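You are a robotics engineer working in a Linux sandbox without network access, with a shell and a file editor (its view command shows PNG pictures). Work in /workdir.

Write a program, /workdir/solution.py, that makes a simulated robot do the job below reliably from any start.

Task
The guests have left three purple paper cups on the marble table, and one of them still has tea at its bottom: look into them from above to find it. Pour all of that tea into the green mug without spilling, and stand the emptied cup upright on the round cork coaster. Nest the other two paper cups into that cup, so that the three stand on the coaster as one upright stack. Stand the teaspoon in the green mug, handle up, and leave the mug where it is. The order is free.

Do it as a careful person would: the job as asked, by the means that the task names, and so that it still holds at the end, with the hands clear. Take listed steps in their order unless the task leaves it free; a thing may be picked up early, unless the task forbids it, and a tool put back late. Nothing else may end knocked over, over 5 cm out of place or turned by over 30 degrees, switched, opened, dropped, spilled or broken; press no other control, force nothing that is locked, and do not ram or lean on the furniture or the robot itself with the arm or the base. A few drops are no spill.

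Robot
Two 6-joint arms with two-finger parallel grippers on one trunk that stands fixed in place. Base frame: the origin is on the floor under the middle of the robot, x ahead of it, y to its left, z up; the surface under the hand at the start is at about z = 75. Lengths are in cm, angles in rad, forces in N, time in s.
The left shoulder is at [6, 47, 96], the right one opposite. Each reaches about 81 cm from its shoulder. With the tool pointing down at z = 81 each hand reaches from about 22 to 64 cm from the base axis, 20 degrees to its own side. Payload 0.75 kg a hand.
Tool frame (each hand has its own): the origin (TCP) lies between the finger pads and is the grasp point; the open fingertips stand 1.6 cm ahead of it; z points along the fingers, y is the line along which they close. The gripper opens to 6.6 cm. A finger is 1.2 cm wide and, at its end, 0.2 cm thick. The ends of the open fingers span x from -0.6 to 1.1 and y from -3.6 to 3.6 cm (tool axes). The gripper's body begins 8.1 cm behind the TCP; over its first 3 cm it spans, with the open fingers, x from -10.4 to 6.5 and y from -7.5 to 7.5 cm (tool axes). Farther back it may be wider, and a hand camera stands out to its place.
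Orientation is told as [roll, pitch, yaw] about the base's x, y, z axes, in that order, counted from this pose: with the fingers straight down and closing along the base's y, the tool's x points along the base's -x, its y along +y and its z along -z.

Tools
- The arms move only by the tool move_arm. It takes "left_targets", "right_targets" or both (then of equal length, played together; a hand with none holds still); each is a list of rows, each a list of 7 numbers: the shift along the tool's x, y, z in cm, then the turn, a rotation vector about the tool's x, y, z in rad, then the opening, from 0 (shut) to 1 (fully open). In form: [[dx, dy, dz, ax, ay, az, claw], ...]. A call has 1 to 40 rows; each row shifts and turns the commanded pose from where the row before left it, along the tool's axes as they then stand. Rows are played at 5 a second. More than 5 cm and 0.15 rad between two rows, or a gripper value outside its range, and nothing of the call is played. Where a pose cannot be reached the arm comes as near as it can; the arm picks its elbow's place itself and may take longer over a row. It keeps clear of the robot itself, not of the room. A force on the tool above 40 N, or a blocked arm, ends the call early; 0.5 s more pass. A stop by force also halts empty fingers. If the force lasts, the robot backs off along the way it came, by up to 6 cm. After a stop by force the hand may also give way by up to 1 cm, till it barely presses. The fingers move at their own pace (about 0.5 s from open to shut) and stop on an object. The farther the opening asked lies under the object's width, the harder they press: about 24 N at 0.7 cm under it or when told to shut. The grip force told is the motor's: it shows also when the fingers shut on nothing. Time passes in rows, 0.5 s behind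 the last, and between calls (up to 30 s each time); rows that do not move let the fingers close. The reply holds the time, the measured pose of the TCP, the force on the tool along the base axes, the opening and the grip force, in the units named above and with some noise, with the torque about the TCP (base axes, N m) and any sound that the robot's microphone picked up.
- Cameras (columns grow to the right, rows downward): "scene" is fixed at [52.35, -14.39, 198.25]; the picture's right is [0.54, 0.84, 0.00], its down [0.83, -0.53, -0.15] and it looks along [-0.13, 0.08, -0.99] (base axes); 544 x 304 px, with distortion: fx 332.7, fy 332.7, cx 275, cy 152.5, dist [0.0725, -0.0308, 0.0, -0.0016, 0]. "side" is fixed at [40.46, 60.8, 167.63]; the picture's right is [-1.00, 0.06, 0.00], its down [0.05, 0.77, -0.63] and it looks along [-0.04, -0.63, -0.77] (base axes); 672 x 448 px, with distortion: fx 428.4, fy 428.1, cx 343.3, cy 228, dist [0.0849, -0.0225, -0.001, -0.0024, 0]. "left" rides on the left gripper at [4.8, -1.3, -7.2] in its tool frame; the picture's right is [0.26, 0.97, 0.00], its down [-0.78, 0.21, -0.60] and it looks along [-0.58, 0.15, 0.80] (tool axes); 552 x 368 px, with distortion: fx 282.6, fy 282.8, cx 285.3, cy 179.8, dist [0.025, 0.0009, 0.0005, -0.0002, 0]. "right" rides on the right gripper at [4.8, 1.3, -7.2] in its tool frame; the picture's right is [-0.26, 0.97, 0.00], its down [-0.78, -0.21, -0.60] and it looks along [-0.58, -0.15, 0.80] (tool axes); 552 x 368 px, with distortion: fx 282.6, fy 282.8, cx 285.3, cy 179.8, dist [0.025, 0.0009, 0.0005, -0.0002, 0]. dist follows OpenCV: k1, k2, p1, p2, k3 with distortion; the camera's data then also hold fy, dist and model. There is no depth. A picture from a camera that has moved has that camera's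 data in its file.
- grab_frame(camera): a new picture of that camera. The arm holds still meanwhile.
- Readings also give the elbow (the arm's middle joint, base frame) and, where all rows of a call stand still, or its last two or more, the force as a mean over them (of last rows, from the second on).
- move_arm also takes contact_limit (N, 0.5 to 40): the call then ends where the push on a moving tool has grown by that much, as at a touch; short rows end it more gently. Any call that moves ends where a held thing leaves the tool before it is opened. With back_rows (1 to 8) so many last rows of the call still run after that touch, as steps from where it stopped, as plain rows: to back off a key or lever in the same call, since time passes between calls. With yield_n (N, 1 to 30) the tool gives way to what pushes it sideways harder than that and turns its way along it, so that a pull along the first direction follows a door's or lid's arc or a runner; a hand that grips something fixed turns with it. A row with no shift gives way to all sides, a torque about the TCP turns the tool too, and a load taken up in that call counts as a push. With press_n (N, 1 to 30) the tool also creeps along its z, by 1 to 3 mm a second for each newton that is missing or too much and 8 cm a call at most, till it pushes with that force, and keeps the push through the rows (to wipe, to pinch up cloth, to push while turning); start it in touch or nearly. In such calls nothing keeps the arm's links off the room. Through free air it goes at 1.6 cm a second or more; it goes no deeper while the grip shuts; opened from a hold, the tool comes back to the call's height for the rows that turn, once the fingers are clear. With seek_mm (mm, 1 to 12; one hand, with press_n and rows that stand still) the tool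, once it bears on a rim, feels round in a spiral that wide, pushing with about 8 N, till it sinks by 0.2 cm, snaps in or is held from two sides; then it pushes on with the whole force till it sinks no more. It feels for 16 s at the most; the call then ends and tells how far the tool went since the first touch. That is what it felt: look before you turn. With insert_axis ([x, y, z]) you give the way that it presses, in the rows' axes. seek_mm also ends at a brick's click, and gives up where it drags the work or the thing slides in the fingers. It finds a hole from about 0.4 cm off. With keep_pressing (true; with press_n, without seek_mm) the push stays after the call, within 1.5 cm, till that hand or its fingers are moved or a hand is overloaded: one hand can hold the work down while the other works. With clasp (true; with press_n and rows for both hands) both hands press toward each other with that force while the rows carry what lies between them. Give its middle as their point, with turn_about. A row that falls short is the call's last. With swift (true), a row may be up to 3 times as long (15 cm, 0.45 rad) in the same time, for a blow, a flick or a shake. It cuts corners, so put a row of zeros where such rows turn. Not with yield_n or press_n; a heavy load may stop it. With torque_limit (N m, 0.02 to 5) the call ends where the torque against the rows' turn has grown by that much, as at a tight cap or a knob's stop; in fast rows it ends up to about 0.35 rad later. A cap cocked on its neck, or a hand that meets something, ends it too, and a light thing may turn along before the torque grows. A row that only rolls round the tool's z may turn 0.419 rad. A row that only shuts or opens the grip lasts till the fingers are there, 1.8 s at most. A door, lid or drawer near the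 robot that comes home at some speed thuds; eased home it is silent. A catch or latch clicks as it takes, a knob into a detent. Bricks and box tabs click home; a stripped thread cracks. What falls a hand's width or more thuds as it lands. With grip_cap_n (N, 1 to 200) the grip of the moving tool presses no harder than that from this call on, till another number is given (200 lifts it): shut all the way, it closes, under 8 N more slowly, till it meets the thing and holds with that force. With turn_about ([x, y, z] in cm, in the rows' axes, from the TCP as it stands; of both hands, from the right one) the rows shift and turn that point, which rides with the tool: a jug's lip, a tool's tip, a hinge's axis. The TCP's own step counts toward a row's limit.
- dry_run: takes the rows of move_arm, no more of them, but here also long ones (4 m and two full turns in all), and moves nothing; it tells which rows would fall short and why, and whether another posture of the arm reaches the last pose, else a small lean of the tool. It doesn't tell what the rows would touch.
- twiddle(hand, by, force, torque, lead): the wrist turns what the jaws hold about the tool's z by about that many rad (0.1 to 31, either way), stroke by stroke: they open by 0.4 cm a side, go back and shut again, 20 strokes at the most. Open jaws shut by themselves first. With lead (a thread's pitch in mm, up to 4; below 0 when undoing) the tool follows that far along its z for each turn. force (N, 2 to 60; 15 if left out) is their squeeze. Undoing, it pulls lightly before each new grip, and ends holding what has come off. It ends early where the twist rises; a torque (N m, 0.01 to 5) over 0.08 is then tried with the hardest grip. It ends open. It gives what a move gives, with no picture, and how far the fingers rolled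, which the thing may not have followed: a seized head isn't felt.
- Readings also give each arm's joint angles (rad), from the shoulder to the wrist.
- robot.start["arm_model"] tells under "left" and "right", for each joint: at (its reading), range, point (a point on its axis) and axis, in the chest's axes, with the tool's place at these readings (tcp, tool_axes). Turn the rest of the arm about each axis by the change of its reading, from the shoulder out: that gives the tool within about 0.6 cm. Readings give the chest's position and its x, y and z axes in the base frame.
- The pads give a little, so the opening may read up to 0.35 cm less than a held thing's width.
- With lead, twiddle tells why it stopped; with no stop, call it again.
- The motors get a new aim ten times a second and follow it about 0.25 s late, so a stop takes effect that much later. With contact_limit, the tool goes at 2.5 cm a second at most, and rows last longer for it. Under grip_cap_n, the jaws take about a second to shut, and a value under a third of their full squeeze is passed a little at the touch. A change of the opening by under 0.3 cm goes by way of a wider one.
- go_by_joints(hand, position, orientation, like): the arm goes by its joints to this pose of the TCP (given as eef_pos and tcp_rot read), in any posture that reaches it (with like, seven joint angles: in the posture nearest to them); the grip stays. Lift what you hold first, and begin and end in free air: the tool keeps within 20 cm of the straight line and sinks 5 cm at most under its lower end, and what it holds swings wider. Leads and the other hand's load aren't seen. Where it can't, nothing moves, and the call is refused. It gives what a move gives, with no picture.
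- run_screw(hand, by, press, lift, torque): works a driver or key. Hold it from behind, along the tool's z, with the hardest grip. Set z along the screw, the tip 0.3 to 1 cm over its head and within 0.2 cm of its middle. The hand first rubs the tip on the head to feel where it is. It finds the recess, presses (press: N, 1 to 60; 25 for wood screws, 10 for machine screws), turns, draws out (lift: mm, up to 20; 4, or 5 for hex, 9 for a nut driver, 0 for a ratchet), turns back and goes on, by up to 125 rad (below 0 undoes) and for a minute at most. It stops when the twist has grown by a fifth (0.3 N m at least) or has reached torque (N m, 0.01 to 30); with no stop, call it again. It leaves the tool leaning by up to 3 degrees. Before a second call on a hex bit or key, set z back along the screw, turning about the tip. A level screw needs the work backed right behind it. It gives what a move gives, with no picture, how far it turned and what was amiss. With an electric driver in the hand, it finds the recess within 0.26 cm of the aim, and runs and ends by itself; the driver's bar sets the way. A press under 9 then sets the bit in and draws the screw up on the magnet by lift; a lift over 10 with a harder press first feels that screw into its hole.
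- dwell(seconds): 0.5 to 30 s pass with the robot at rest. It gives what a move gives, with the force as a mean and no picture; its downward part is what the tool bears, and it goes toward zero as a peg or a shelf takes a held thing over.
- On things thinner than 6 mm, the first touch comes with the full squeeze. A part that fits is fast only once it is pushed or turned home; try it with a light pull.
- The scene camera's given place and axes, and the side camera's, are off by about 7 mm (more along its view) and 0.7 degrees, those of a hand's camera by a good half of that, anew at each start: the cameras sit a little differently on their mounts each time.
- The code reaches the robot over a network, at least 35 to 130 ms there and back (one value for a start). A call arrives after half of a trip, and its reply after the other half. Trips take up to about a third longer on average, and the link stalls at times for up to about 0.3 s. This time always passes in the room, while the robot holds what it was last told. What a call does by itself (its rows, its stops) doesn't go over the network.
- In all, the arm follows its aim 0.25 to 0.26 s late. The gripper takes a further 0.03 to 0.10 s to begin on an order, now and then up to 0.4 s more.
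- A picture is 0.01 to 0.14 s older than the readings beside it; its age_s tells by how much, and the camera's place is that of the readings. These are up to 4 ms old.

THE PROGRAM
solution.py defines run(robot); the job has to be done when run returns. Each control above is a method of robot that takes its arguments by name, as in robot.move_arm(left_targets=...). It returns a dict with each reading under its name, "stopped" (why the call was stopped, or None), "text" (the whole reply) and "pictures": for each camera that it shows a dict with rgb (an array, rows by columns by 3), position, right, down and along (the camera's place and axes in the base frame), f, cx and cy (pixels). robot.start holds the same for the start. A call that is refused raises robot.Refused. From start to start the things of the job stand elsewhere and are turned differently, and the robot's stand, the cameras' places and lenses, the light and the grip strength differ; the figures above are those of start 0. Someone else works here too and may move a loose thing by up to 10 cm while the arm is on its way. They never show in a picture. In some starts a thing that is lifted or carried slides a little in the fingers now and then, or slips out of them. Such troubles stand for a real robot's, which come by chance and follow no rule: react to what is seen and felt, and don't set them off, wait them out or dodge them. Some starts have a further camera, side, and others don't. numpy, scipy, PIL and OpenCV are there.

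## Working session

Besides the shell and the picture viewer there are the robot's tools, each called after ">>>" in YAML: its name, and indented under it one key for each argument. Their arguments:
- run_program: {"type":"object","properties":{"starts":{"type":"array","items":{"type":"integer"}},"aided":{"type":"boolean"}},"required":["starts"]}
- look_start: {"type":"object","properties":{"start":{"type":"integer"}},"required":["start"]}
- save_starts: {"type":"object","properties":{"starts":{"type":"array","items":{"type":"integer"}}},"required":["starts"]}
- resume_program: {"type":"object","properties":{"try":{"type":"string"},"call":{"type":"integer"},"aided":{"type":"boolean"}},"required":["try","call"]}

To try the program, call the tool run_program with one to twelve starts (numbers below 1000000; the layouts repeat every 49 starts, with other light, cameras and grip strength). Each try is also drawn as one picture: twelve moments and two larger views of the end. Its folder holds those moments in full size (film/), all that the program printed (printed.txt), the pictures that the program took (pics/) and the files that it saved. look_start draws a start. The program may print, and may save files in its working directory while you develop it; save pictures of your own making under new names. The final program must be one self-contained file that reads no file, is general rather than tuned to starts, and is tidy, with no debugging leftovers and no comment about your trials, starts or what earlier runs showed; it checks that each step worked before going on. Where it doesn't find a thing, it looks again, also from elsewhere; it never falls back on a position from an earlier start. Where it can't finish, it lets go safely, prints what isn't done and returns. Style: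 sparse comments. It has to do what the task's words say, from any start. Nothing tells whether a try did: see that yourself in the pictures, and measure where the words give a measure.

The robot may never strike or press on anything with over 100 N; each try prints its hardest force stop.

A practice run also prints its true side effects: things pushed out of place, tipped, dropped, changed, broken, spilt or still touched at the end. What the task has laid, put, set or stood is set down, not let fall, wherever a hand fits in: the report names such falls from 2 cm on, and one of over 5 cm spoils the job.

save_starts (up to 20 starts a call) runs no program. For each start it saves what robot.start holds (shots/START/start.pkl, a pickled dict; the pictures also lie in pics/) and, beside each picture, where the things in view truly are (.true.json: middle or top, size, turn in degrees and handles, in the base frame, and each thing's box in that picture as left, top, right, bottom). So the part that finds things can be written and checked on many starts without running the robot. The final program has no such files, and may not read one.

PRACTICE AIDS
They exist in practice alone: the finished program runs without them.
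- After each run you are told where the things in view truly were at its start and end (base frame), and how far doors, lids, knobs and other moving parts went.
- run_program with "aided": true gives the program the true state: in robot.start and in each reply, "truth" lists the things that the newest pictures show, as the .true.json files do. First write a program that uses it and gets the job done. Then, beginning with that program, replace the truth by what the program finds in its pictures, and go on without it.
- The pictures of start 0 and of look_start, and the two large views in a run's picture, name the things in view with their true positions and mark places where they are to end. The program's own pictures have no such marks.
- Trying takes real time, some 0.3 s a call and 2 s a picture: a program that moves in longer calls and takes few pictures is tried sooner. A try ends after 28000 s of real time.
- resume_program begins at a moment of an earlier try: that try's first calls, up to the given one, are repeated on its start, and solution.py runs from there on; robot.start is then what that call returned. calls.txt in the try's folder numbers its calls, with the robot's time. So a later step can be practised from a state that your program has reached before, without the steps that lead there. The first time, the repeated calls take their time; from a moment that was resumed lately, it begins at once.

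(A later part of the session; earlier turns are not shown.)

```bash
cd /workdir && cat src/3_spoon.py src/4_survey.py src/5_motion.py
```

```text
# ---------------------------------------------------------------- seeing the spoon

Spoon = namedtuple("Spoon", "pose score")
Outline = namedtuple("Outline", "points normals heights")
SPOON_BOWL_AT, SPOON_END = 4.75, 7.0


def bowl_outline():
    """One side of the lying spoon's bowl, as complex numbers; x runs from the handle to the bowl."""
    rim = np.exp(1j * np.linspace(0.3, 2.6, 12))
    normals = rim.real / 2.25 + 1j * rim.imag / 1.42
    return Outline(SPOON_BOWL_AT + 2.25 * rim.real + 1.42j * rim.imag, normals / np.abs(normals), np.full(12, 1.05))


def handle_outline(along):
    return Outline(along + 1j * np.interp(along, [-6, 2], [0.4, 0.18]), 1j, np.interp(along, [-5, 2], [0.25, 1.2]))


BOWL, HANDLE, PAST_HANDLE = bowl_outline(), handle_outline(np.linspace(-6.8, 1.8, 12)), handle_outline(np.linspace(-9, -7.6, 4))
SPOON_POINTS = np.vstack([vector(part.points.real, side * part.points.imag, part.heights)[::3]
                          for part in (BOWL, HANDLE) for side in (1, -1)])


def disc(size):
    return cv2.getStructuringElement(cv2.MORPH_ELLIPSE, (size, size))


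def lattice(reach_x, reach_y, step):
    return (span(reach_x, step)[:, None] + 1j * span(reach_y, step)).reshape(-1, 1)


def mean_of_seen(values, least):
    return np.nansum(values, -1) / np.maximum(np.isfinite(values).sum(-1), least)


class SpoonFinder:
    """Looks on the table for a dark, glinting bowl and a handle that stand out from calm marble on both sides."""

    CELL, HEIGHT = 0.1, TABLE + 1.0

    def __init__(self, view, near=None, reach=25.0):
        low, high = WORK_AREA if near is None else (near[:2] - reach, near[:2] + reach)
        self.low, self.eye = complex(*low), view.eye
        ys, xs = (np.arange(low[i], high[i], self.CELL) for i in (Y, X))
        cells = vector(xs[None], ys[:, None], self.HEIGHT)
        self.places = xs[None] + 1j * ys[:, None]
        self.shown = np.pad((view.shows(cells) & (unit(view.eye - cells)[..., Z] > 0.25))[1:-1, 1:-1], 1)
        light = np.log(sample(view.channel("light", 0.5), view.project(cells)) + 15)
        self.darkest = cv2.erode(light, disc(5))
        self.glints = cv2.dilate(cv2.morphologyEx(light, cv2.MORPH_TOPHAT, disc(15)), disc(9))
        self.layers = np.where(self.shown, [self.darkest, cv2.dilate(light, disc(5)), self.glints], np.nan)

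    def levels(self, part, outwards, places, headings):
        """The darkest level, the lightest and the glint near an outline, each shaped (pose, side, point)."""
        eye = complex(*self.eye[:2])
        parallax = (self.eye[Z] - self.HEIGHT) / (self.eye[Z] - TABLE - part.heights)
        points = part.points + outwards * part.normals
        points = places[:, None, None] + headings[:, None, None] * np.array([points, points.conj()])
        spots = (eye + (points - eye) * parallax - self.low) / self.CELL
        rows, columns = (np.clip(np.rint(index).astype(int), 0, count - 1)
                         for index, count in zip((spots.imag, spots.real), self.shown.shape))
        return self.layers[:, rows, columns]

    def prominence(self, part, *poses):
        """How far the levels inside an outline stand out from the range beside it, from 0 to 1."""
        (low, high, _), (low_beside, high_beside, _) = (self.levels(part, outwards, *poses) for outwards in (-0.25, 0.65))
        low_beside, high_beside = low_beside.min(1, keepdims=True), high_beside.max(1, keepdims=True)
        contrast = np.maximum(low_beside - low, 0) + np.maximum(high - high_beside, 0)
        return contrast / (contrast + high_beside - low_beside + 0.08)

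    def handle_scores(self, *poses):
        handle, past = (self.prominence(part, *poses).max(1) for part in (HANDLE, PAST_HANDLE))
        stretches = mean_of_seen(handle.reshape(-1, 3, 4), 2)
        return np.sqrt(stretches).mean(1) ** 2 * (1 - 0.6 * mean_of_seen(past, 2))

    def spoon_scores(self, *poses):
        (core, _, glint), (beside, _, _) = (self.levels(BOWL, outwards, *poses) for outwards in (-0.8, 0.65))
        dark, glint = (np.nan_to_num(np.clip(level / 0.25, 0, 1)).mean((1, 2)) for level in (beside - core, glint))
        outline = mean_of_seen(self.prominence(BOWL, *poses).min(1), 12)
        return np.sqrt(outline * dark * glint * self.handle_scores(*poses))

    @staticmethod
    def best(scores_of, pose, offsets, turns):
        """The best spoon among a pose's offsets and turns, which are complex numbers in its own axes."""
        heading = complex(*pose[:2, X])
        places, headings = np.broadcast_arrays(complex(*pose[:2, 3]) + heading * offsets, heading * turns)
        scores = scores_of(places.ravel(), headings.ravel())
        place, heading = places.flat[np.argmax(scores)], headings.flat[np.argmax(scores)]
        return Spoon(shift(place.real, place.imag, TABLE) @ turn(Z, np.angle(heading)), scores.max())

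    def likely_bowls(self, count):
        dark = cv2.morphologyEx(self.darkest, cv2.MORPH_BLACKHAT, np.ones((45, 45), np.uint8))
        blob = np.prod([cv2.GaussianBlur(self.shown * np.minimum(level, 0.5), (0, 0), 8) for level in (dark, self.glints)], 0)
        peaks = blob == cv2.dilate(blob, disc(9))
        return self.places[peaks][np.argsort(-blob[peaks])[:count]]

    def spoons(self):
        """Likely spoons, best first."""
        found, turns = [], np.exp(1j * around(120))
        for bowl in self.likely_bowls(30):
            pose = shift(bowl.real, bowl.imag, TABLE)
            pose = self.best(self.spoon_scores, pose, lattice(0.8, 0.8, 0.4) - turns * SPOON_BOWL_AT, turns).pose
            found.append(self.best(self.spoon_scores, pose, lattice(0.5, 0.5, 0.1), np.exp(1j * span(0.06, 0.015))))
        return sorted(found, key=lambda spoon: -spoon.score)

    def handle_near(self, pose):
        return self.best(self.handle_scores, pose, lattice(0.0, 1.0, 0.1), np.exp(1j * span(0.08, 0.02)))


# ---------------------------------------------------------------- calibration

Sighting = namedtuple("Sighting", "joints mark seen whitening")


class Survey:
    """Joint offsets, camera mounts and ring positions that together explain all sightings best."""

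    def __init__(self, start):
        self.values, self.expected, self.doubt = np.zeros(0), np.zeros(0), np.zeros(0)
        self.covariance = np.zeros((0, 0))
        self.mounts, self.mount_error, self.joint_error, self.sightings = {}, {}, {}, {}
        for hand in SIDE:
            self.joint_error[hand] = self.add_unknowns(
                np.zeros(10), np.radians([1.6, 0.8, 0.9, 3.0, 2.2, 1.8, 0.4, 0.4, 0.5, 0.5]))
        for camera, picture in start["pictures"].items():
            self.mounts[camera] = camera_pose(picture)
            doubt = [0.6, 0.6, 1.0] + [0.01] * 3
            if camera in SIDE:
                self.mounts[camera] = inverse(read_pose(start, camera)) @ self.mounts[camera]
                doubt = [0.27] * 3 + [0.005] * 3
            self.mount_error[camera] = self.add_unknowns(np.zeros(6), doubt)
            self.sightings[camera] = []

    def add_unknowns(self, expected, doubt):
        old = len(self.values)
        self.values, self.expected = np.r_[self.values, expected], np.r_[self.expected, expected]
        self.doubt = np.r_[self.doubt, doubt]
        covariance = np.diag(self.doubt ** 2)
        covariance[:old, :old] = self.covariance
        self.covariance = covariance
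        return np.arange(old, len(self.values))

    def add_mark(self, point, doubt, height_doubt):
        return self.add_unknowns(point, [doubt, doubt, height_doubt])

    def joint_offsets(self, hand, q, values=None):
        """True joint angles less the read ones: a zero error and a sag under gravity."""
        error = (self.values if values is None else values)[..., self.joint_error[hand]]
        fore = q[..., 1] + q[..., 2]
        levers = vector(0, np.sin(q[..., 1]), np.sin(fore + q[..., 4] * np.cos(q[..., 3])) / 2,
                        np.sin(fore) * np.sin(q[..., 3]) * np.sin(q[..., 4]),
                        np.sin(fore) * np.cos(q[..., 3]) * np.cos(q[..., 4]) + np.cos(fore) * np.sin(q[..., 4]), 0)
        return error[..., :6] + levers * error[..., [6, 6, 7, 8, 9, 9]]

    def joints_of(self, view):
        if view.camera not in SIDE:
            return np.zeros(6)
        return joints_for(view.camera, view.told_pose @ inverse(self.mounts[view.camera]))

    def camera_at(self, camera, q, values):
        pose = self.mounts[camera] @ nudge(values[..., self.mount_error[camera]])
        return tool_pose(camera, q + self.joint_offsets(camera, q, values)) @ pose if camera in SIDE else pose

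    def correct(self, view):
        view.pose = self.camera_at(view.camera, self.joints_of(view), self.values)

    def predict(self, camera, q, marks):
        """Ring centres and the upright direction in the camera's axes, with their derivatives."""
        used = np.unique(np.r_[self.mount_error[camera], self.joint_error.get(camera, marks[0]), marks.ravel()])
        values = (self.values + 1e-5 * np.vstack([0 * self.values, np.eye(len(self.values))[used]]))
        poses = self.camera_at(camera, q, values[:, None])
        centres = np.einsum("...i,...ij->...j", values[:, marks] - origin(poses), poses[..., :3, :3])
        seen = np.concatenate(np.broadcast_arrays(centres, poses[..., Z, :3]), -1)
        jacobian = np.zeros(seen.shape[1:] + self.values.shape)
        jacobian[..., used] = np.moveaxis(seen[1:] - seen[0], 0, -1) / 1e-5
        return seen[0], jacobian

    def forecast(self, view, mark):
        seen, jacobian = self.predict(view.camera, self.joints_of(view)[None], mark[None])
        return seen[0, :3], jacobian[0, :3] @ self.covariance @ jacobian[0, :3].T

    @staticmethod
    def measurement(view, kind, fit):
        ring = inverse(view.pose) @ fit.pose @ shift(0, 0, RINGS[kind].height)
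        centre, distance = origin(ring), length(origin(ring))
        spread = np.zeros((6, 6))
        spread[:3, :3], spread[3:, 3], spread[3:, 4] = ring[:3, :3], -ring[:3, Y], ring[:3, X]
        across = 0.06 + 0.001 * distance if view.camera in SIDE else 0.1
        covariance = spread @ fit.covariance @ spread.T
        covariance += np.diag([across ** 2] * 3 + [0.02 ** 2 if view.camera in SIDE else 1] * 3)
        covariance[:3, :3] += np.outer(centre, centre) * (0.003 + 2.5e-4 * distance) ** 2
        return np.r_[centre, ring[:3, Z]], covariance

    def surprise(self, view, kind, fit, mark):
        """How many standard deviations a fit lies from its mark."""
        (expected, doubt), (seen, noise) = self.forecast(view, mark), self.measurement(view, kind, fit)
        miss = seen[:3] - expected
        return np.sqrt(miss @ np.linalg.solve(doubt + noise[:3, :3], miss))

    def add_sighting(self, view, kind, fit, mark):
        seen, covariance = self.measurement(view, kind, fit)
        whitening = np.linalg.inv(np.linalg.cholesky(covariance))
        self.sightings[view.camera].append(Sighting(self.joints_of(view), mark, seen, whitening))
        self.adjust(trusted=view.camera)
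        self.adjust()
        self.correct(view)

    def adjust(self, trusted=None):
        """One robust Gauss-Newton step; the newest sighting of the trusted camera gets full weight."""
        information = np.diag(self.doubt ** -2.0)
        pull = information @ (self.expected - self.values)
        for camera, sightings in self.sightings.items():
            if not sightings:
                continue
            q, marks, seen, whitening = map(np.array, zip(*sightings))
            predicted, jacobian = self.predict(camera, q, marks)
            miss = (whitening @ (seen - predicted)[..., None])[..., 0]
            weight = 1 / np.sqrt(1 + (miss ** 2).sum(1) / 16)
            if camera == trusted:
                weight[-1] = 1
            rows = (weight[:, None, None] * whitening @ jacobian).reshape(-1, len(self.values))
            information += rows.T @ rows
            pull += rows.T @ (weight[:, None] * miss).ravel()
        self.covariance = np.linalg.inv(information)
        self.values = self.values + self.covariance @ pull


def read_pose(reply, hand):
    roll, pitch, yaw = reply[hand + "_tcp_rot"]
    return at(np.array(reply[hand + "_eef_pos"])) @ turn(Z, yaw) @ turn(Y, pitch) @ turn(X, roll) @ turn(Y, np.pi)


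# ---------------------------------------------------------------- motion

Obstacle = namedtuple("Obstacle", "xy radius top")
HAND_BALLS = np.array([[x, y, -11.2, 3.3] for x in (-1.8, 3.3) for y in (-4.8, 0, 4.8)]
                      + [[-7.3, 0, -11.4, 3.6], [4.8, 0, -7.7, 2.6], [0, 0, -16, 3.8], [0, 0, -20, 4.0]])
FINGER_BALLS = np.array([[0.2, 0.1, 0.9, 0.8], [0, 0.6, -1.2, 1.3], [0, 1.2, -3.5, 2.0], [0, 1.6, -6, 2.8]])
FINGER_SHAPES = (np.vstack([grid([-0.9, 1.0], [-0.25, 0.5], [1.8]), grid([-1.9, 2.0], [-0.2, 2.3], [-3.5])]),
                 np.vstack([grid([-2.4, 1.9], [-0.2, 2.7], [-3.3]), grid([-2.4, 2.8], [-0.1, 2.6], [-4.6, -6.8])]))
JOINT_FRICTION = np.radians([0.08, 0.65, 0.28, 0.1, 0.15, 0.2])


def strain(q):
    """How awkward postures are: near a limit or singular; infinite where they cannot be taken."""
    room = np.minimum(q - JOINT_MIN, JOINT_MAX - q)
    cost = (np.maximum(1 - room / [0.3, 0.3, 0.5, 0.4, 0.4, 0.25], 0) ** 2).sum(-1)
    camera_to_forearm = 11.5 * np.sin(q[..., 4]) - 9 * np.cos(q[..., 4]) * np.cos(q[..., 5])
    return np.where((room > 0).all(-1) & ((q[..., 4] < 1.6) | (camera_to_forearm > 8.6)), cost, np.inf)


def path_strain(q):
    smooth = np.abs(np.diff(q, axis=-2)).max((-1, -2), initial=0) < 0.9
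    return np.where(smooth, strain(q).max(-1), np.inf)


def arm_balls(hand, q, opening):
    """Centres and radii of balls that cover an arm; the first eight are the fingers."""
    upper, fore, tool = links(hand, q)
    finger = FINGER_BALLS + [0, opening / 2, 0, 0]
    parts = ((tool, np.vstack([finger, finger * [1, -1, 1, 1], HAND_BALLS])),
             (fore, grid([0], [0], [0, 6, 12, 18, 24], [4.0])), (upper, grid([0], [0], [-8, 0, 10, 20, 30], [5.0])))
    return (np.concatenate([apply(pose, balls[:, :3]) for pose, balls in parts], -2),
            np.concatenate([balls[:, 3] for _, balls in parts]))


def gap(points, obstacles):
    """Distance of points from the robot's platform and from upright cylinders."""
    def to_corner(sideways, upwards):
        return np.where(np.minimum(sideways, upwards) > 0, np.hypot(sideways, upwards), np.maximum(sideways, upwards))

    distance = to_corner(points[..., X] - PLATFORM_FRONT, points[..., Z] - PLATFORM_TOP)
    for xy, radius, top in obstacles:
        sideways = np.hypot(points[..., X] - xy[X], points[..., Y] - xy[Y]) - radius
        distance = np.minimum(distance, to_corner(sideways, points[..., Z] - top))
    return distance


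def polyline(corners, steps):
    """Points along (..., corner, axis), `steps` for each leg."""
    share = np.arange(steps)[:, None] / steps
    legs = corners[..., :-1, None, :] + share * np.diff(corners, axis=-2)[..., None, :]
    return np.concatenate([legs.reshape(corners.shape[:-2] + (-1, corners.shape[-1])), corners[..., -1:, :]], -2)


class Arm:
    """Moves one arm along paths of true joint angles, making up for its sag and friction."""

    def __init__(self, robot, readings, survey, hand):
        self.robot, self.readings, self.survey, self.hand = robot, readings, survey, hand
        self.commanded = read_pose(readings, hand)
        self.asked_opening = self.opening
        self.droop, self.heading = np.zeros(6), np.zeros(6)
        self.aim = self.read_joints
        self.load = None

    @property
    def read_joints(self):
        return joints_for(self.hand, read_pose(self.readings, self.hand))

    @property
    def joints(self):
        q = self.read_joints
        return q + self.survey.joint_offsets(self.hand, q)

    @property
    def pose(self):
        return tool_pose(self.hand, self.joints)

    @property
    def aimed_pose(self):
        return tool_pose(self.hand, self.aim + self.survey.joint_offsets(self.hand, self.aim))

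    @property
    def opening(self):
        return self.readings[self.hand + "_opening"]

    def play(self, poses, openings):
        steps = inverse(np.concatenate([self.commanded[None], poses[:-1]])) @ poses
        claws = np.clip(np.broadcast_to(openings, len(poses)) / FULL_OPENING, 0, 1)
        rows = {self.hand + "_targets": np.c_[origin(steps), rotation_vector(steps), claws].tolist()}
        try:
            self.readings.update(self.robot.move_arm(**rows))
        except self.robot.Refused as refusal:
            raise Setback(f"a move was refused: {refusal}")
        self.commanded, self.asked_opening = poses[-1], claws[-1] * FULL_OPENING
        reached = read_pose(self.readings, self.hand)
        miss = inverse(self.commanded) @ reached
        short = "out of reach" in self.readings["text"] or length(origin(miss)) > 6 or length(rotation_vector(miss)) > 0.2
        if self.readings["stopped"] or short:
            self.commanded, self.aim = reached, self.read_joints
            self.droop, self.heading = np.zeros(6), np.zeros(6)
            raise Setback(f"the {self.hand} arm stopped early: {self.readings['stopped'] or 'it fell short'}")

    def follow(self, path, speed=18.0, spin=0.6, opening=None):
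        """Go along a path from the last aim on, easing in and out; speeds are in cm/s and rad/s."""
        if path is None:
            raise Setback(f"the {self.hand} arm finds no clear way")
        path = np.vstack([self.aim, path - self.survey.joint_offsets(self.hand, path)])
        poses = tool_pose(self.hand, path)
        steps = inverse(poses[:-1]) @ poses[1:]
        seconds = np.max([length(origin(steps)) / speed, length(rotation_vector(steps)) / spin,
                          np.abs(np.diff(path, axis=0)).max(1) / 0.9], 0)
        clock = np.r_[0, np.cumsum(5 * seconds + 1e-6)]
        calls = int(np.ceil(clock[-1] / 36))
        rows = int(np.ceil(clock[-1] / calls)) + 2
        pace = np.minimum(np.minimum(np.arange(rows), np.arange(rows)[::-1]) + 1, 3)
        for call in range(calls):
            times = (call + np.cumsum(pace) / pace.sum()) * clock[-1] / calls
            commands = []
            for q in np.array([np.interp(times, clock, joint) for joint in path.T]).T:
                self.heading = np.clip(self.heading + (q - self.aim) / 0.002, -1, 1)
                self.aim = q
                commands.append(q - self.droop + JOINT_FRICTION * self.heading)
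            self.play(tool_pose(self.hand, np.array(commands)), self.asked_opening if opening is None else opening)

    def settle(self, goal, within=0.2, point=(0, 0, 0)):
        """Correct the aim till a point that rides with the tool is where the goal pose has it."""
        probes = np.array([point, (0, 0, 0)], float)
        for _ in range(6):
            if length(apply(self.pose, probes) - apply(goal, probes)).max() < within:
                return
            self.droop = np.clip(self.droop + self.read_joints - self.aim, -0.06, 0.06)
            self.aim = self.read_joints
            self.follow(joints_for(self.hand, goal)[None], speed=4)

    def move_straight(self, goal, speed=6.0, spin=0.4, opening=None):
        path = joints_for(self.hand, glide(self.aimed_pose, goal))
        if np.abs(np.diff(path, axis=0)).max() > 0.9 or (path < JOINT_MIN - 0.15).any() or (path > JOINT_MAX + 0.12).any():
            raise Setback(f"the {self.hand} arm cannot go straight to its goal")
        self.follow(path[1:], speed, spin, opening)

    def rise(self, height):
        """Go straight up, if the arm can."""
        with suppress(Setback):
            self.move_straight(raised(self.pose, height), 3)

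    def feel_down(self, height):
        """Sink in small steps till the tool, at about this height, no longer follows."""
        first_lag = free_lag = self.pose[Z, 3] - self.aimed_pose[Z, 3]
        while self.pose[Z, 3] > height - 0.8:
            self.move_straight(raised(self.aimed_pose, -0.2), 2)
            lag = self.pose[Z, 3] - self.aimed_pose[Z, 3]
            free_lag = lag if self.pose[Z, 3] > height + 0.5 else min(lag, free_lag)
            if lag > min(free_lag + 0.2, first_lag + 0.9):
                return

    def set_opening(self, opening, rows=1):
        openings = np.r_[np.linspace(self.opening, opening, rows + 1)[1:], opening, opening]
        self.play(np.tile(self.commanded, (len(openings), 1, 1)), openings)


class Planner:
    """Finds paths on which one arm and its load keep clear of the obstacles and of the other arm."""

    def __init__(self, hand, load, opening, other, obstacles):
        self.hand, self.load, self.opening, self.obstacles = hand, load, opening, obstacles
        centres, radii = arm_balls(other.hand, other.joints, other.opening)
        self.other_centres, self.other_radii = centres[::2], radii[::2] + 3
        self.random = np.random.default_rng(0)

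    def clearance(self, q):
        """The least gap in each posture."""
        centres, radii = arm_balls(self.hand, q, self.opening)
        least = (np.minimum(gap(centres, self.obstacles), centres[..., Z] - TABLE + 1.5) - radii)[..., :-5].min(-1)
        to_other = length(centres[..., ::2, None, :] - self.other_centres) - self.other_radii - radii[::2, None]
        to_own_base = length(centres[..., :18, :2] - shoulder(self.hand)[:2]) - radii[:18] - 9
        least = np.min([least, to_other.min((-1, -2)), to_own_base.min(-1)], 0)
        if self.load is not None:
            points = apply(tool_pose(self.hand, q), self.load)
            least = np.minimum(least, np.minimum(gap(points, self.obstacles), points[..., Z] - TABLE + 1.5).min(-1))
        return least

    def cost(self, q, need=0.8):
        """Cost of paths shaped (path, step, joint); infinite where one is blocked or out of reach."""
        cost = path_strain(q)
        good = np.isfinite(cost)
        if good.any():
            room = self.clearance(q[good]).min(-1)
            cost[good] += np.where(room > need, np.maximum(1 - room / 4, 0) ** 2 * 2, np.inf)
        return cost

    def detours(self, start, goal, count, spread, lift):
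        """Paths of three legs that stray more and more from the straight one."""
        offsets = (self.random.normal(size=(count, 2, len(start))) * spread + lift) * np.linspace(0, 1.5, count)[:, None, None]
        shares = np.sort(np.clip(self.random.uniform(-0.3, 1.3, (count, 2, 1)), 0, 1), axis=1)
        corners = np.zeros((count, 4, 1)) + [start, start, start, goal]
        corners[:, 1:3] += shares * (goal - start) + offsets
        return polyline(corners, 18)

    def first_clear(self, paths, effort):
        """The path of least effort that keeps its distance, except close to its ends; None if there is none."""
        ends = np.minimum(self.clearance(paths[0, [0, -1]]), 3.5) - 0.4
        steps = length(np.diff(origin(tool_pose(self.hand, paths)), axis=1)) + 5 * length(np.diff(paths, axis=1))
        gone = np.c_[np.zeros(len(paths)), np.cumsum(steps, 1)]
        need = np.minimum(np.minimum(ends[0] + 0.15 * gone, ends[1] + 0.15 * (gone[:, -1:] - gone)), 2.6)
        order = cheapest(effort)
        for batch in np.array_split(order, len(order) // 20 + 1):
            clear = batch[(self.clearance(paths[batch]) > need[batch]).all(1)] if len(batch) else batch
            if len(clear):
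                return paths[clear[0], 1:]
        return None

    def free_path(self, start, goal):
        """A path between postures."""
        paths = self.detours(start, goal, 400, [0.3, 0.3, 0.3, 0.4, 0.3, 0.3], [0, -0.4, -0.1, 0, 0, 0])
        inside = np.isfinite(strain(paths)) | (np.abs(paths - start).max(-1) < 0.3)
        effort = length(np.diff(paths, axis=1) * [2, 2, 2, 1, 1, 0.5]).sum(1)
        if self.load is not None:
            effort += length(np.diff(origin(tool_pose(self.hand, paths)), axis=1)).sum(1) / 4
        return self.first_clear(paths, np.where(inside.all(1), effort, np.inf))

    def steady_path(self, start, goal):
        """A path between tool poses on which the load tilts no more than at the path's ends."""
        wrist = shift(0, 0, -WRIST_TO_TCP)
        start, goal = start @ wrist, goal @ wrist
        change = at(-origin(goal)) @ goal @ inverse(start) @ at(origin(start))
        yaw = heading_of(change)
        tilt = np.r_[0, 0, 0, rotation_vector(turn(Z, -yaw) @ change)]
        states = self.detours(np.r_[origin(start), 0, 0], np.r_[origin(goal), 1, 1], 900, [8, 8, 7, 0.3, 0.4], [0, 0, 7, 0, 0])
        yaws = np.where(np.arange(900) % 3, yaw, yaw - np.sign(yaw) * 2 * np.pi)[:, None] * states[..., 3]
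        poses = (at(states[..., :3]) @ turn(Z, yaws) @ nudge(tilt * np.clip(states[..., 4:], 0, 1))
                 @ at(-origin(start)) @ start @ inverse(wrist))
        paths = joints_for(self.hand, poses)
        travel = length(np.diff(origin(poses), axis=1)) + 5 * np.abs(np.diff(yaws))
        sideways = length(np.diff(origin(poses)[..., :2], axis=1))
        height = np.maximum(poses[:, 1:, Z, 3] - poses[:, :1, Z, 3], 0) + 10 * length(tilt) * states[:, 1:, 4]
        eased = np.where(np.abs(paths - paths[:, :1]) < 0.05, np.clip(paths, JOINT_MIN + 0.01, JOINT_MAX - 0.01), paths)
        return self.first_clear(paths, (travel + 0.04 * sideways * height).sum(1) / 20 + path_strain(eased))
```

```bash
cd /workdir && cat src/6_scene.py src/7_cups.py
```

```text
# ---------------------------------------------------------------- looking round

SWEEP = grid([35, 55], [-48, -24, 0, 24, 48], [TABLE])
MOVED_BY_OTHERS = 13.0


class Thing:
    """A round thing that stands upright; a stack of cups is known by its top one. None means not known."""

    def __init__(self, survey, kind):
        self.survey, self.kind = survey, kind
        self.has_tea, self.has_spoon = None, False
        self.count, self.stacked = 1, 0.0
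        self.stands_at(np.r_[WORK_AREA.mean(0), TABLE])

    def stands_at(self, foot, doubt=8.0, height_doubt=0.04):
        self.mark = self.survey.add_mark(foot + RINGS[self.kind].height * UP, doubt, height_doubt)

    @property
    def ring(self):
        return self.survey.values[self.mark]

    @property
    def foot(self):
        return self.ring - RINGS[self.kind].height * UP

    @property
    def body(self):
        radius = RINGS[self.kind].radius + 0.4
        return np.vstack([self.ring + circle(radius, 0.2), self.foot + circle(3.1 if self.kind == "cup" else radius, 0)])

    @property
    def points(self):
        """Points on a cup's wall, in its own axes."""
        return np.vstack([circle(cup_radius(z) + 0.2 * (z == CUP_HEIGHT), z - self.stacked * (z < CUP_HEIGHT), 10)
                          for z in np.linspace(0, CUP_HEIGHT, 7)])

    @property
    def obstacles(self):
        xy, top = self.ring[:2], self.ring[Z] + 0.2
        spoon = [] if self.has_spoon is False else [Obstacle(xy, 5.5, top + 5)]
        return {"cup": [Obstacle(xy, 4.7, top)], "coaster": [],
                "mug": [Obstacle(xy, MUG_RADIUS, top), Obstacle(xy, MUG_HANDLE_REACH, top - 1.0), *spoon]}[self.kind]


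class Scene:
    """The robot, and what it knows of the things on the table."""

    def __init__(self, robot):
        self.robot, self.readings = robot, dict(robot.start)
        self.survey = Survey(robot.start)
        self.arms = [Arm(robot, self.readings, self.survey, hand) for hand in SIDE]
        self.fixed_cameras = [camera for camera in robot.start["pictures"] if camera not in SIDE]
        self.mug, self.coaster = Thing(self.survey, "mug"), Thing(self.survey, "coaster")
        self.things, self.lost = [], [Thing(self.survey, "cup") for _ in range(3)] + [self.mug, self.coaster]
        self.places_on_table = []
        self.postures_seen_from = {hand: [] for hand in SIDE}

    @property
    def cups(self):
        return [thing for thing in self.things if thing.kind == "cup"]

    def other(self, arm):
        return self.arms[1 - self.arms.index(arm)]

    def arms_by_distance(self, point):
        return sorted(self.arms, key=lambda arm: length(point - shoulder(arm.hand)))

    def planner(self, arm, opening, load=None, ignoring=()):
        obstacles = [obstacle for thing in self.things if thing not in ignoring for obstacle in thing.obstacles]
        return Planner(arm.hand, load, opening, self.other(arm), obstacles)

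    def travel(self, arm, joints, opening, speed=18.0):
        planner = self.planner(arm, max(opening, arm.opening), arm.load)
        arm.follow(planner.free_path(arm.joints, joints), speed, speed / 30, opening)

    def free_places(self, room, ignoring=None):
        """Places with this much room round them, between those where things have stood."""
        corners = self.survey.values[np.array(self.places_on_table)][:, :2]
        places = grid(*(np.arange(*limits, 2.0) for limits in WORK_AREA.T), [TABLE])
        obstacles = [Obstacle(thing.foot, MUG_HANDLE_REACH if thing.kind == "mug" else 5.5, np.inf)
                     for thing in self.things if thing is not ignoring]
        return places[(Delaunay(corners).find_simplex(places[:, :2]) >= 0) & (gap(places, obstacles) > room)]

    def aim_camera(self, arm, eyes, target):
        """Postures that show a target above the fingers from these places, and their costs."""
        along = unit(target - eyes)
        poses = at(eyes) @ turn(Z, np.arctan2(along[:, Y], along[:, X])) @ turn(Y, np.arccos(along[:, Z]))
        poses = poses[:, None] @ turn(Z, around(18)) @ turn(X, -0.24) @ inverse(self.survey.mounts[arm.hand])
        postures = joints_for(arm.hand, poses.reshape(-1, 4, 4))
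        return postures, self.planner(arm, FULL_OPENING).cost(postures[:, None], need=3.0)

    def park(self, arm, watching=None):
        """Draw a hand, if it is empty, back beside its shoulder, with its camera on a point."""
        target = np.r_[WORK_AREA.mean(0), TABLE] if watching is None else watching
        postures, cost = self.aim_camera(arm, shoulder(arm.hand) + grid([20, 24], [-6 * SIDE[arm.hand]], [24]), target)
        posture = postures[np.argmin(cost + 0.3 * length(postures - [0, -0.4, 1.6, 0, 1.5, 0]))]
        if arm.load is None and length(posture - arm.joints) > 0.15:
            self.travel(arm, posture, FULL_OPENING)

    def look(self, camera):
        view = View(camera, self.robot.grab_frame(camera=camera)["pictures"][camera])
        self.survey.correct(view)
        for arm in self.arms:
            if arm.hand == camera:
                for shape, side in product(FINGER_SHAPES, (1, -1)):
                    view.block(apply(arm.pose, (shape + [0, arm.opening / 2, 0]) * [1, side, 1]))
            else:
                view.block_balls(*arm_balls(arm.hand, arm.joints, arm.opening))
        return view

    def look_at(self, arm, target, distances, tilts):
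        """A hand camera's view of a point from a posture unlike the earlier ones; None if there is none."""
        distance, tilt, heading = grid(distances, tilts, around(12)).T
        eyes = target + distance[:, None] * vector(np.sin(tilt) * np.cos(heading), np.sin(tilt) * np.sin(heading),
                                                   np.cos(tilt))
        postures, cost = self.aim_camera(arm, eyes, target)
        if arm.load is not None or not np.isfinite(cost).any():
            return None
        earlier = self.postures_seen_from[arm.hand]
        cost += 0.25 * length(postures - arm.joints)
        if earlier:
            novelty = length((postures[:, None] - np.array(earlier)) * [1, 1, 1, 1, 1.5, 0.5]).min(1)
            cost -= 1.2 * np.minimum(novelty, 1.3)
        earlier.append(postures[np.argmin(cost)])
        self.travel(arm, earlier[-1], FULL_OPENING)
        return self.look(arm.hand)

    def unhidden(self, view, thing):
        """The view with all blocked that may hide the thing's ring."""
        reach = length((thing.ring - view.eye)[:2])
        return view.without([apply(arm.pose, arm.load) for arm in self.arms if arm.load is not None]
                            + [other.body for other in self.things if other.ring[Z] > thing.ring[Z] + 0.5
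                               and length((other.ring - view.eye)[:2]) < reach + 4])

    def move(self, thing, place):
        """Note that a thing stands near a new place, on the table or, if it is a cup, perhaps on the coaster."""
        on_coaster = thing.kind == "cup" and self.coaster in self.things and length((place - self.coaster.foot)[:2]) < 8
        thing.stands_at(np.r_[place[:2], TABLE + thing.stacked + COASTER_HEIGHT * on_coaster], 8.0, 0.04 + 0.4 * on_coaster)

    def sight(self, view, thing, search=False):
        """Whether the view shows the thing, whose place is then brought up to date; None if it is hidden."""
        ring = RINGS[thing.kind]
        clear = self.unhidden(view, thing)
        in_sight = clear.shows(thing.ring + circle(ring.radius + ring.bead, 0, 24)).mean()
        doubt = np.sqrt(np.linalg.eigvalsh(self.survey.forecast(view, thing.mark)[1])[-1])
        rise = min(2 * doubt, 4.0) if view.camera in SIDE else 0.0
        others = [other.foot for other in self.things if other is not thing and "coaster" not in (other.kind, thing.kind)]
        fits = find_ring(clear, thing.kind, thing.foot, min(1 + 4 * doubt, 9), rise, others) if in_sight > 0.25 else []
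        if search and not fits:
            fits = find_ring(clear, thing.kind, thing.foot, MOVED_BY_OTHERS, rise, others)
        if not fits:
            return False if in_sight > 0.5 else None
        if self.survey.surprise(view, thing.kind, fits[0], thing.mark) > 5:
            if not search:
                return False
            self.move(thing, origin(fits[0].pose))
        self.survey.add_sighting(view, thing.kind, fits[0], thing.mark)
        return True

    def sight_all(self, view):
        for thing in sorted(self.things, key=lambda thing: length(view.project(thing.ring) - view.centre)):
            self.sight(view, thing)

    def discover(self, view):
        """Find the lost things, as far as the view shows them."""
        self.sight_all(view)
        for kind in RINGS:
            lost = [thing for thing in self.lost if thing.kind == kind]
            taken = [thing.foot for thing in self.things if (thing.kind == "coaster") == (kind == "coaster")]
            fits = find_ring(view, kind, np.r_[WORK_AREA.mean(0), TABLE], 80, 0, taken, len(lost)) if lost else []
            for fit in (fit for fit in fits if fit.support > 0.85 and fit.seen > 0.6):
                thing = lost.pop(np.argmin([length(thing.foot - origin(fit.pose)) for thing in lost]))
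                self.lost.remove(thing)
                self.things.append(thing)
                self.move(thing, origin(fit.pose))
                self.places_on_table.append(thing.mark)
                self.survey.add_sighting(copy(view), kind, fit, thing.mark)

    def find_lost(self):
        for camera in self.fixed_cameras:
            self.discover(self.look(camera))
        for target in SWEEP:
            arm = self.arms_by_distance(target)[0]
            view = self.look_at(arm, target, [40, 45], [0.2, 0.4, 0.6]) if self.lost else None
            if view:
                self.park(arm)
                self.discover(view)
        if self.lost:
            raise Setback("not found standing: " + ", ".join(thing.kind for thing in self.lost))

    def calibrate(self, arm):
        """Look at the things within reach from unlike postures."""
        near = sorted(self.things, key=lambda thing: length(thing.ring - shoulder(arm.hand)))
        near = near[:max(2, sum(length(thing.ring - shoulder(arm.hand)) < 62 for thing in near))]
        for i in range(5):
            target = (near[i % len(near)].ring + near[(i + 1) % len(near)].ring) / 2
            view = self.look_at(arm, target, [28, 36, 44], [0.3, 0.6, 0.9])
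            if view:
                self.sight_all(view)

    def refresh(self):
        """Follow the things that have been moved."""
        view = self.look(self.fixed_cameras[0])
        for thing in self.things:
            if self.sight(view, thing) is False:
                self.sight(view, thing, search=True)

    def look_again(self):
        """Follow the things with all cameras; one that is missed and not seen counts as lost."""
        views = [self.look(camera) for camera in [*self.fixed_cameras, *SIDE]]
        for thing in sorted(self.things, key=lambda thing: thing is self.coaster):
            seen = [self.sight(view, thing, search=True) for view in views]
            covered = thing is self.coaster and any(length((cup.foot - thing.foot)[:2]) < 5 for cup in self.cups)
            if False in seen and True not in seen and not covered:
                self.things.remove(thing)
                self.lost.append(thing)

    def confirm(self, thing, arm):
        """Find a thing anew while an arm keeps still; tells how far it lies from where it was believed to be."""
        before, missed, helper = thing.foot, False, self.other(arm)
        for camera in [arm.hand, *self.fixed_cameras, helper.hand]:
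            seen = self.sight(self.look(camera), thing, search=True)
            if seen:
                return length(thing.foot - before)
            missed = missed or seen is False
        if not missed:
            return 0.0
        for _ in range(2):
            view = self.look_at(helper, thing.ring, [30, 40, 50, 60], [0.4, 0.7, 1.0])
            seen = view and self.sight(view, thing, search=True)
            self.park(helper, thing.ring)
            if seen:
                return length(thing.foot - before)
        raise Setback(f"the {thing.kind} is no longer where it was")

    def inspect(self, thing):
        """Look into a vessel from above, to place it exactly and to see what it holds."""
        for arm in 2 * self.arms_by_distance(thing.ring):
            view = self.look_at(arm, thing.ring, [18, 22, 26], [0.05, 0.15, 0.25])
            if not view:
                continue
            seen = self.sight(view, thing, search=True)
            if seen:
                self.sight_all(view)
            self.park(arm)
            has_tea = shows_tea(view, thing.kind, thing.foot) if seen else None
            if has_tea is not None:
                thing.has_tea = has_tea
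                if thing.has_spoon is None:
                    thing.has_spoon = shows_handle_in_tea(view, thing.foot)
                return
            self.confirm(thing, arm)
        raise Setback(f"no view into the {thing.kind}")


# ---------------------------------------------------------------- handling cups

Goal = namedtuple("Goal", "thing routes penalty")
CUP_OPENING, CUP_LEANS, CARRY_HEIGHT = 4.0, (0.0, 0.2, 0.4, 0.55), 2.8
# Tilt of the cup in degrees, how far its lip then is short of the mug's middle and above the mug's rim,
# and how fast it tilts to get there.
POUR = np.array([[50, 1.8, 5.1, 0.2], [58, 1.2, 4.0, 0.1], [66, 1.0, 3.1, 0.05], [73, 1.0, 2.6, 0.04],
                 [80, 0.9, 2.2, 0.04], [88, 0.7, 2.2, 0.05], [101, 0.5, 2.3, 0.1]])


def pouring_into(mug):
    """Cup poses about the mug, shaped (route, step), for all headings and for several places on the cup's rim."""
    heading, lip = grid(around(24), span(1.0, 0.45)).T
    tilt, back, height, _ = POUR.T
    poses = shift(-back, 0, MUG_HEIGHT + height) @ turn(Y, np.radians(tilt)) @ shift(-RINGS["cup"].radius, 0, -CUP_HEIGHT)
    return Goal(mug, turn(Z, heading)[:, None] @ poses @ turn(Z, lip)[:, None], 0.8 * lip ** 2)


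def lowering_onto(thing, *heights):
    return Goal(thing, turn(Z, around(24))[:, None] @ shift(0, 0, heights), 0.0)


def standing_on(thing, height):
    """The middle step is where the hand rises to after letting go."""
    return lowering_onto(thing, height + CARRY_HEIGHT, height + 5.5, height)


def spread_over(goal, places, arm):
    """The goal with its routes at all these places; those to which an arm has to stretch cost more."""
    stretch = np.maximum(length((places - shoulder(arm.hand))[:, :2]) - 55, 0)
    routes = at(places - goal.thing.foot)[:, None, None] @ goal.routes
    return Goal(goal.thing, routes.reshape(-1, *goal.routes.shape[1:]), np.repeat(stretch / 3, len(goal.routes)))


class CupHandler:
    """Pinches cups by their wall, one at a time, carries them and sets them down."""

    def __init__(self, scene):
        self.scene = scene
        self.cup = self.arm = self.grip = None
        self.way_back = []

    @property
    def pose(self):
        return self.arm.pose @ self.grip

    def route_costs(self, arm, cup, grip, goal):
        """The first posture and the cost of each of a goal's routes."""
        postures = joints_for(arm.hand, at(goal.thing.foot) @ goal.routes @ inverse(grip))
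        ignoring = [cup] + [goal.thing] * (goal.thing.kind == "cup")
        cost = self.scene.planner(arm, 0.0, apply(grip, cup.points), ignoring).cost(postures)
        return postures[:, 0], cost + goal.penalty + 1.5 * np.abs(np.diff(postures[..., 3], axis=1)).max(1)

    def plan_carry(self, arm, cup, grip, start, goal):
        """One of the goal's routes and a path to its beginning, or None."""
        postures, cost = self.route_costs(arm, cup, grip, goal)
        planner = self.scene.planner(arm, 0.0, apply(grip, cup.points), [cup])
        for route in goal.routes[cheapest(cost + 0.3 * length(postures - joints_for(arm.hand, start)), 3)]:
            path = planner.steady_path(start, at(goal.thing.foot) @ route[0] @ inverse(grip))
            if path is not None:
                return route, path
        return None

    def plan_grasp(self, cup, goal):
        """The arm, grip and tool pose that suit both the cup's place and its goal, or None."""
        grasps, costs = [], []
        for arm, lean in product(self.scene.arms, CUP_LEANS):
            grip = cup_grip(arm.hand, lean, cup.stacked + (1.3 if cup.has_tea else 0.9))
            poses = at(cup.foot) @ turn(Z, around(24)) @ inverse(grip)
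            postures = joints_for(arm.hand, np.stack([raised(poses, 4.5), poses], 1))
            cost = self.scene.planner(arm, CUP_OPENING, ignoring=[cup]).cost(postures)
            if np.isfinite(cost).any():
                next_postures, next_cost = self.route_costs(arm, cup, grip, goal)
                costs += list(cost + 2.5 * lean ** 2 + (next_cost + 0.3 * length(postures[:, 1:] - next_postures)).min(1))
                grasps += [(arm, grip, pose) for pose in poses]
        for arm, grip, pose in (grasps[i] for i in cheapest(np.array(costs), 8)):
            if self.plan_carry(arm, cup, grip, raised(pose, CARRY_HEIGHT), goal):
                return arm, grip, pose
        return None

    def see_cup(self):
        lowest = find_held_cup(self.scene.look(self.arm.hand), self.arm.pose)
        if lowest is None:
            raise Setback("the cup is not in the fingers")
        return lowest @ shift(0, 0, self.cup.stacked)

    def check_grip(self):
        grip = self.see_cup()
        if apart(grip, self.grip, self.cup.points) < 0.9:
            grip = midway(grip, self.grip)
        self.grip, self.arm.load = grip, apply(grip, self.cup.points)

    def pick(self, cup, goal):
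        """Pinch a cup and lift it; False if no arm can take it from there to its goal."""
        scene = self.scene
        for _ in range(5):
            plan = self.plan_grasp(cup, goal)
            if plan is None:
                return False
            arm, grip, pose = plan
            from_cup, hover = at(-cup.foot) @ pose, cup.ring[Z] + 3.8 - pose[Z, 3]
            scene.park(scene.other(arm), goal.thing.ring)
            scene.travel(arm, joints_for(arm.hand, raised(pose, hover)), CUP_OPENING)
            arm.settle(raised(pose, hover), 0.4)
            if scene.confirm(cup, arm) > 1.0:
                continue
            pose = at(cup.foot) @ from_cup
            arm.move_straight(pose, 4)
            arm.settle(pose)
            if scene.confirm(cup, arm) < 0.5:
                break
            arm.move_straight(raised(pose, hover), 4)
        else:
            raise Setback("the cup does not stay where it is seen")
        arm.set_opening(0.0, rows=7)
        scene.things.remove(cup)
        self.cup, self.arm, self.grip, arm.load = cup, arm, grip, apply(grip, cup.points)
        arm.move_straight(raised(pose, CARRY_HEIGHT), 3)
        arm.settle(raised(pose, CARRY_HEIGHT), 0.6)
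        self.check_grip()
        if self.pose[Z, 3] < cup.foot[Z] + 0.8:
            self.set_down(at(cup.foot) @ turn(Z, heading_of(self.pose)))
            raise Setback("the cup slides out of the fingers")
        return True

    def bring(self, goal):
        """Carry the cup to the beginning of one of a goal's routes and give that route; None if out of reach."""
        for _ in range(5):
            self.scene.refresh()
            plan = self.plan_carry(self.arm, self.cup, self.grip, self.arm.pose, goal)
            if plan is None:
                return None
            route, path = plan
            self.way_back = []
            self.arm.follow(path, 10.0, 0.3 if self.cup.has_tea else 0.45)
            self.check_grip()
            if goal.thing is self.cup or self.scene.confirm(goal.thing, self.arm) < 0.7:
                return route
        raise Setback(f"the {goal.thing.kind} does not stay where it is seen")

    def aside(self, cup, arm):
        """The goal of standing a cup on a free place of the table, where an arm reaches it with ease."""
        return spread_over(standing_on(cup, cup.stacked), self.scene.free_places(4.0, cup), arm)

    def fetch(self, cup, goal):
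        """Bring a cup to a goal, passing it from arm to arm by way of the table if need be."""
        taker = self.scene.arms_by_distance(goal.thing.foot)[0]
        for _ in range(3):
            if self.cup is None and not (self.pick(cup, goal) or self.pick(cup, self.aside(cup, taker))):
                raise Setback("a cup is out of reach")
            route = self.bring(goal)
            if route is not None:
                return route
            self.put_aside(taker)
        raise Setback(f"no arm can take the cup to the {goal.thing.kind}")

    def move_to(self, pose, speed=4.0, spin=0.4, within=0.2):
        pose = pose @ inverse(self.grip)
        self.way_back.insert(0, self.arm.joints)
        self.arm.move_straight(pose, speed, spin)
        self.arm.settle(pose, within, origin(self.grip))

    def back_off(self):
        way, self.way_back = self.way_back, []
        if way:
            self.arm.follow(np.array(way), 6.0, 0.3)

    def release(self, whereabouts):
        """Let go and rise; the cup joins the scene's known things or its lost ones."""
        whereabouts.append(self.cup)
        self.cup, self.arm.load, self.way_back = None, None, []
        self.arm.set_opening(self.arm.opening + 2.3, rows=5)
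        self.arm.rise(CUP_HEIGHT + 4.0 - inverse(self.grip)[Z, 3])

    def set_down(self, pose):
        cup = self.cup
        self.move_to(raised(pose, 0.7))
        self.check_grip()
        self.move_to(raised(pose, -0.1), 1.5, within=0.35)
        cup.stands_at(origin(pose), 0.5, 0.1)
        self.release(self.scene.things)
        self.scene.confirm(cup, self.arm)
        self.scene.park(self.arm)

    def put_aside(self, taker):
        route = self.bring(self.aside(self.cup, taker))
        if route is None:
            raise Setback("no free place for the cup is within reach")
        self.set_down(at(self.cup.foot) @ route[-1])

    def recover(self):
        """Go back the way the cup came; it is lost if it does not show in the fingers at two more heights."""
        self.back_off()
        for _ in range(2):
            self.arm.rise(3.0)
            with suppress(Setback):
                return self.check_grip()
        self.release(self.scene.lost)
```

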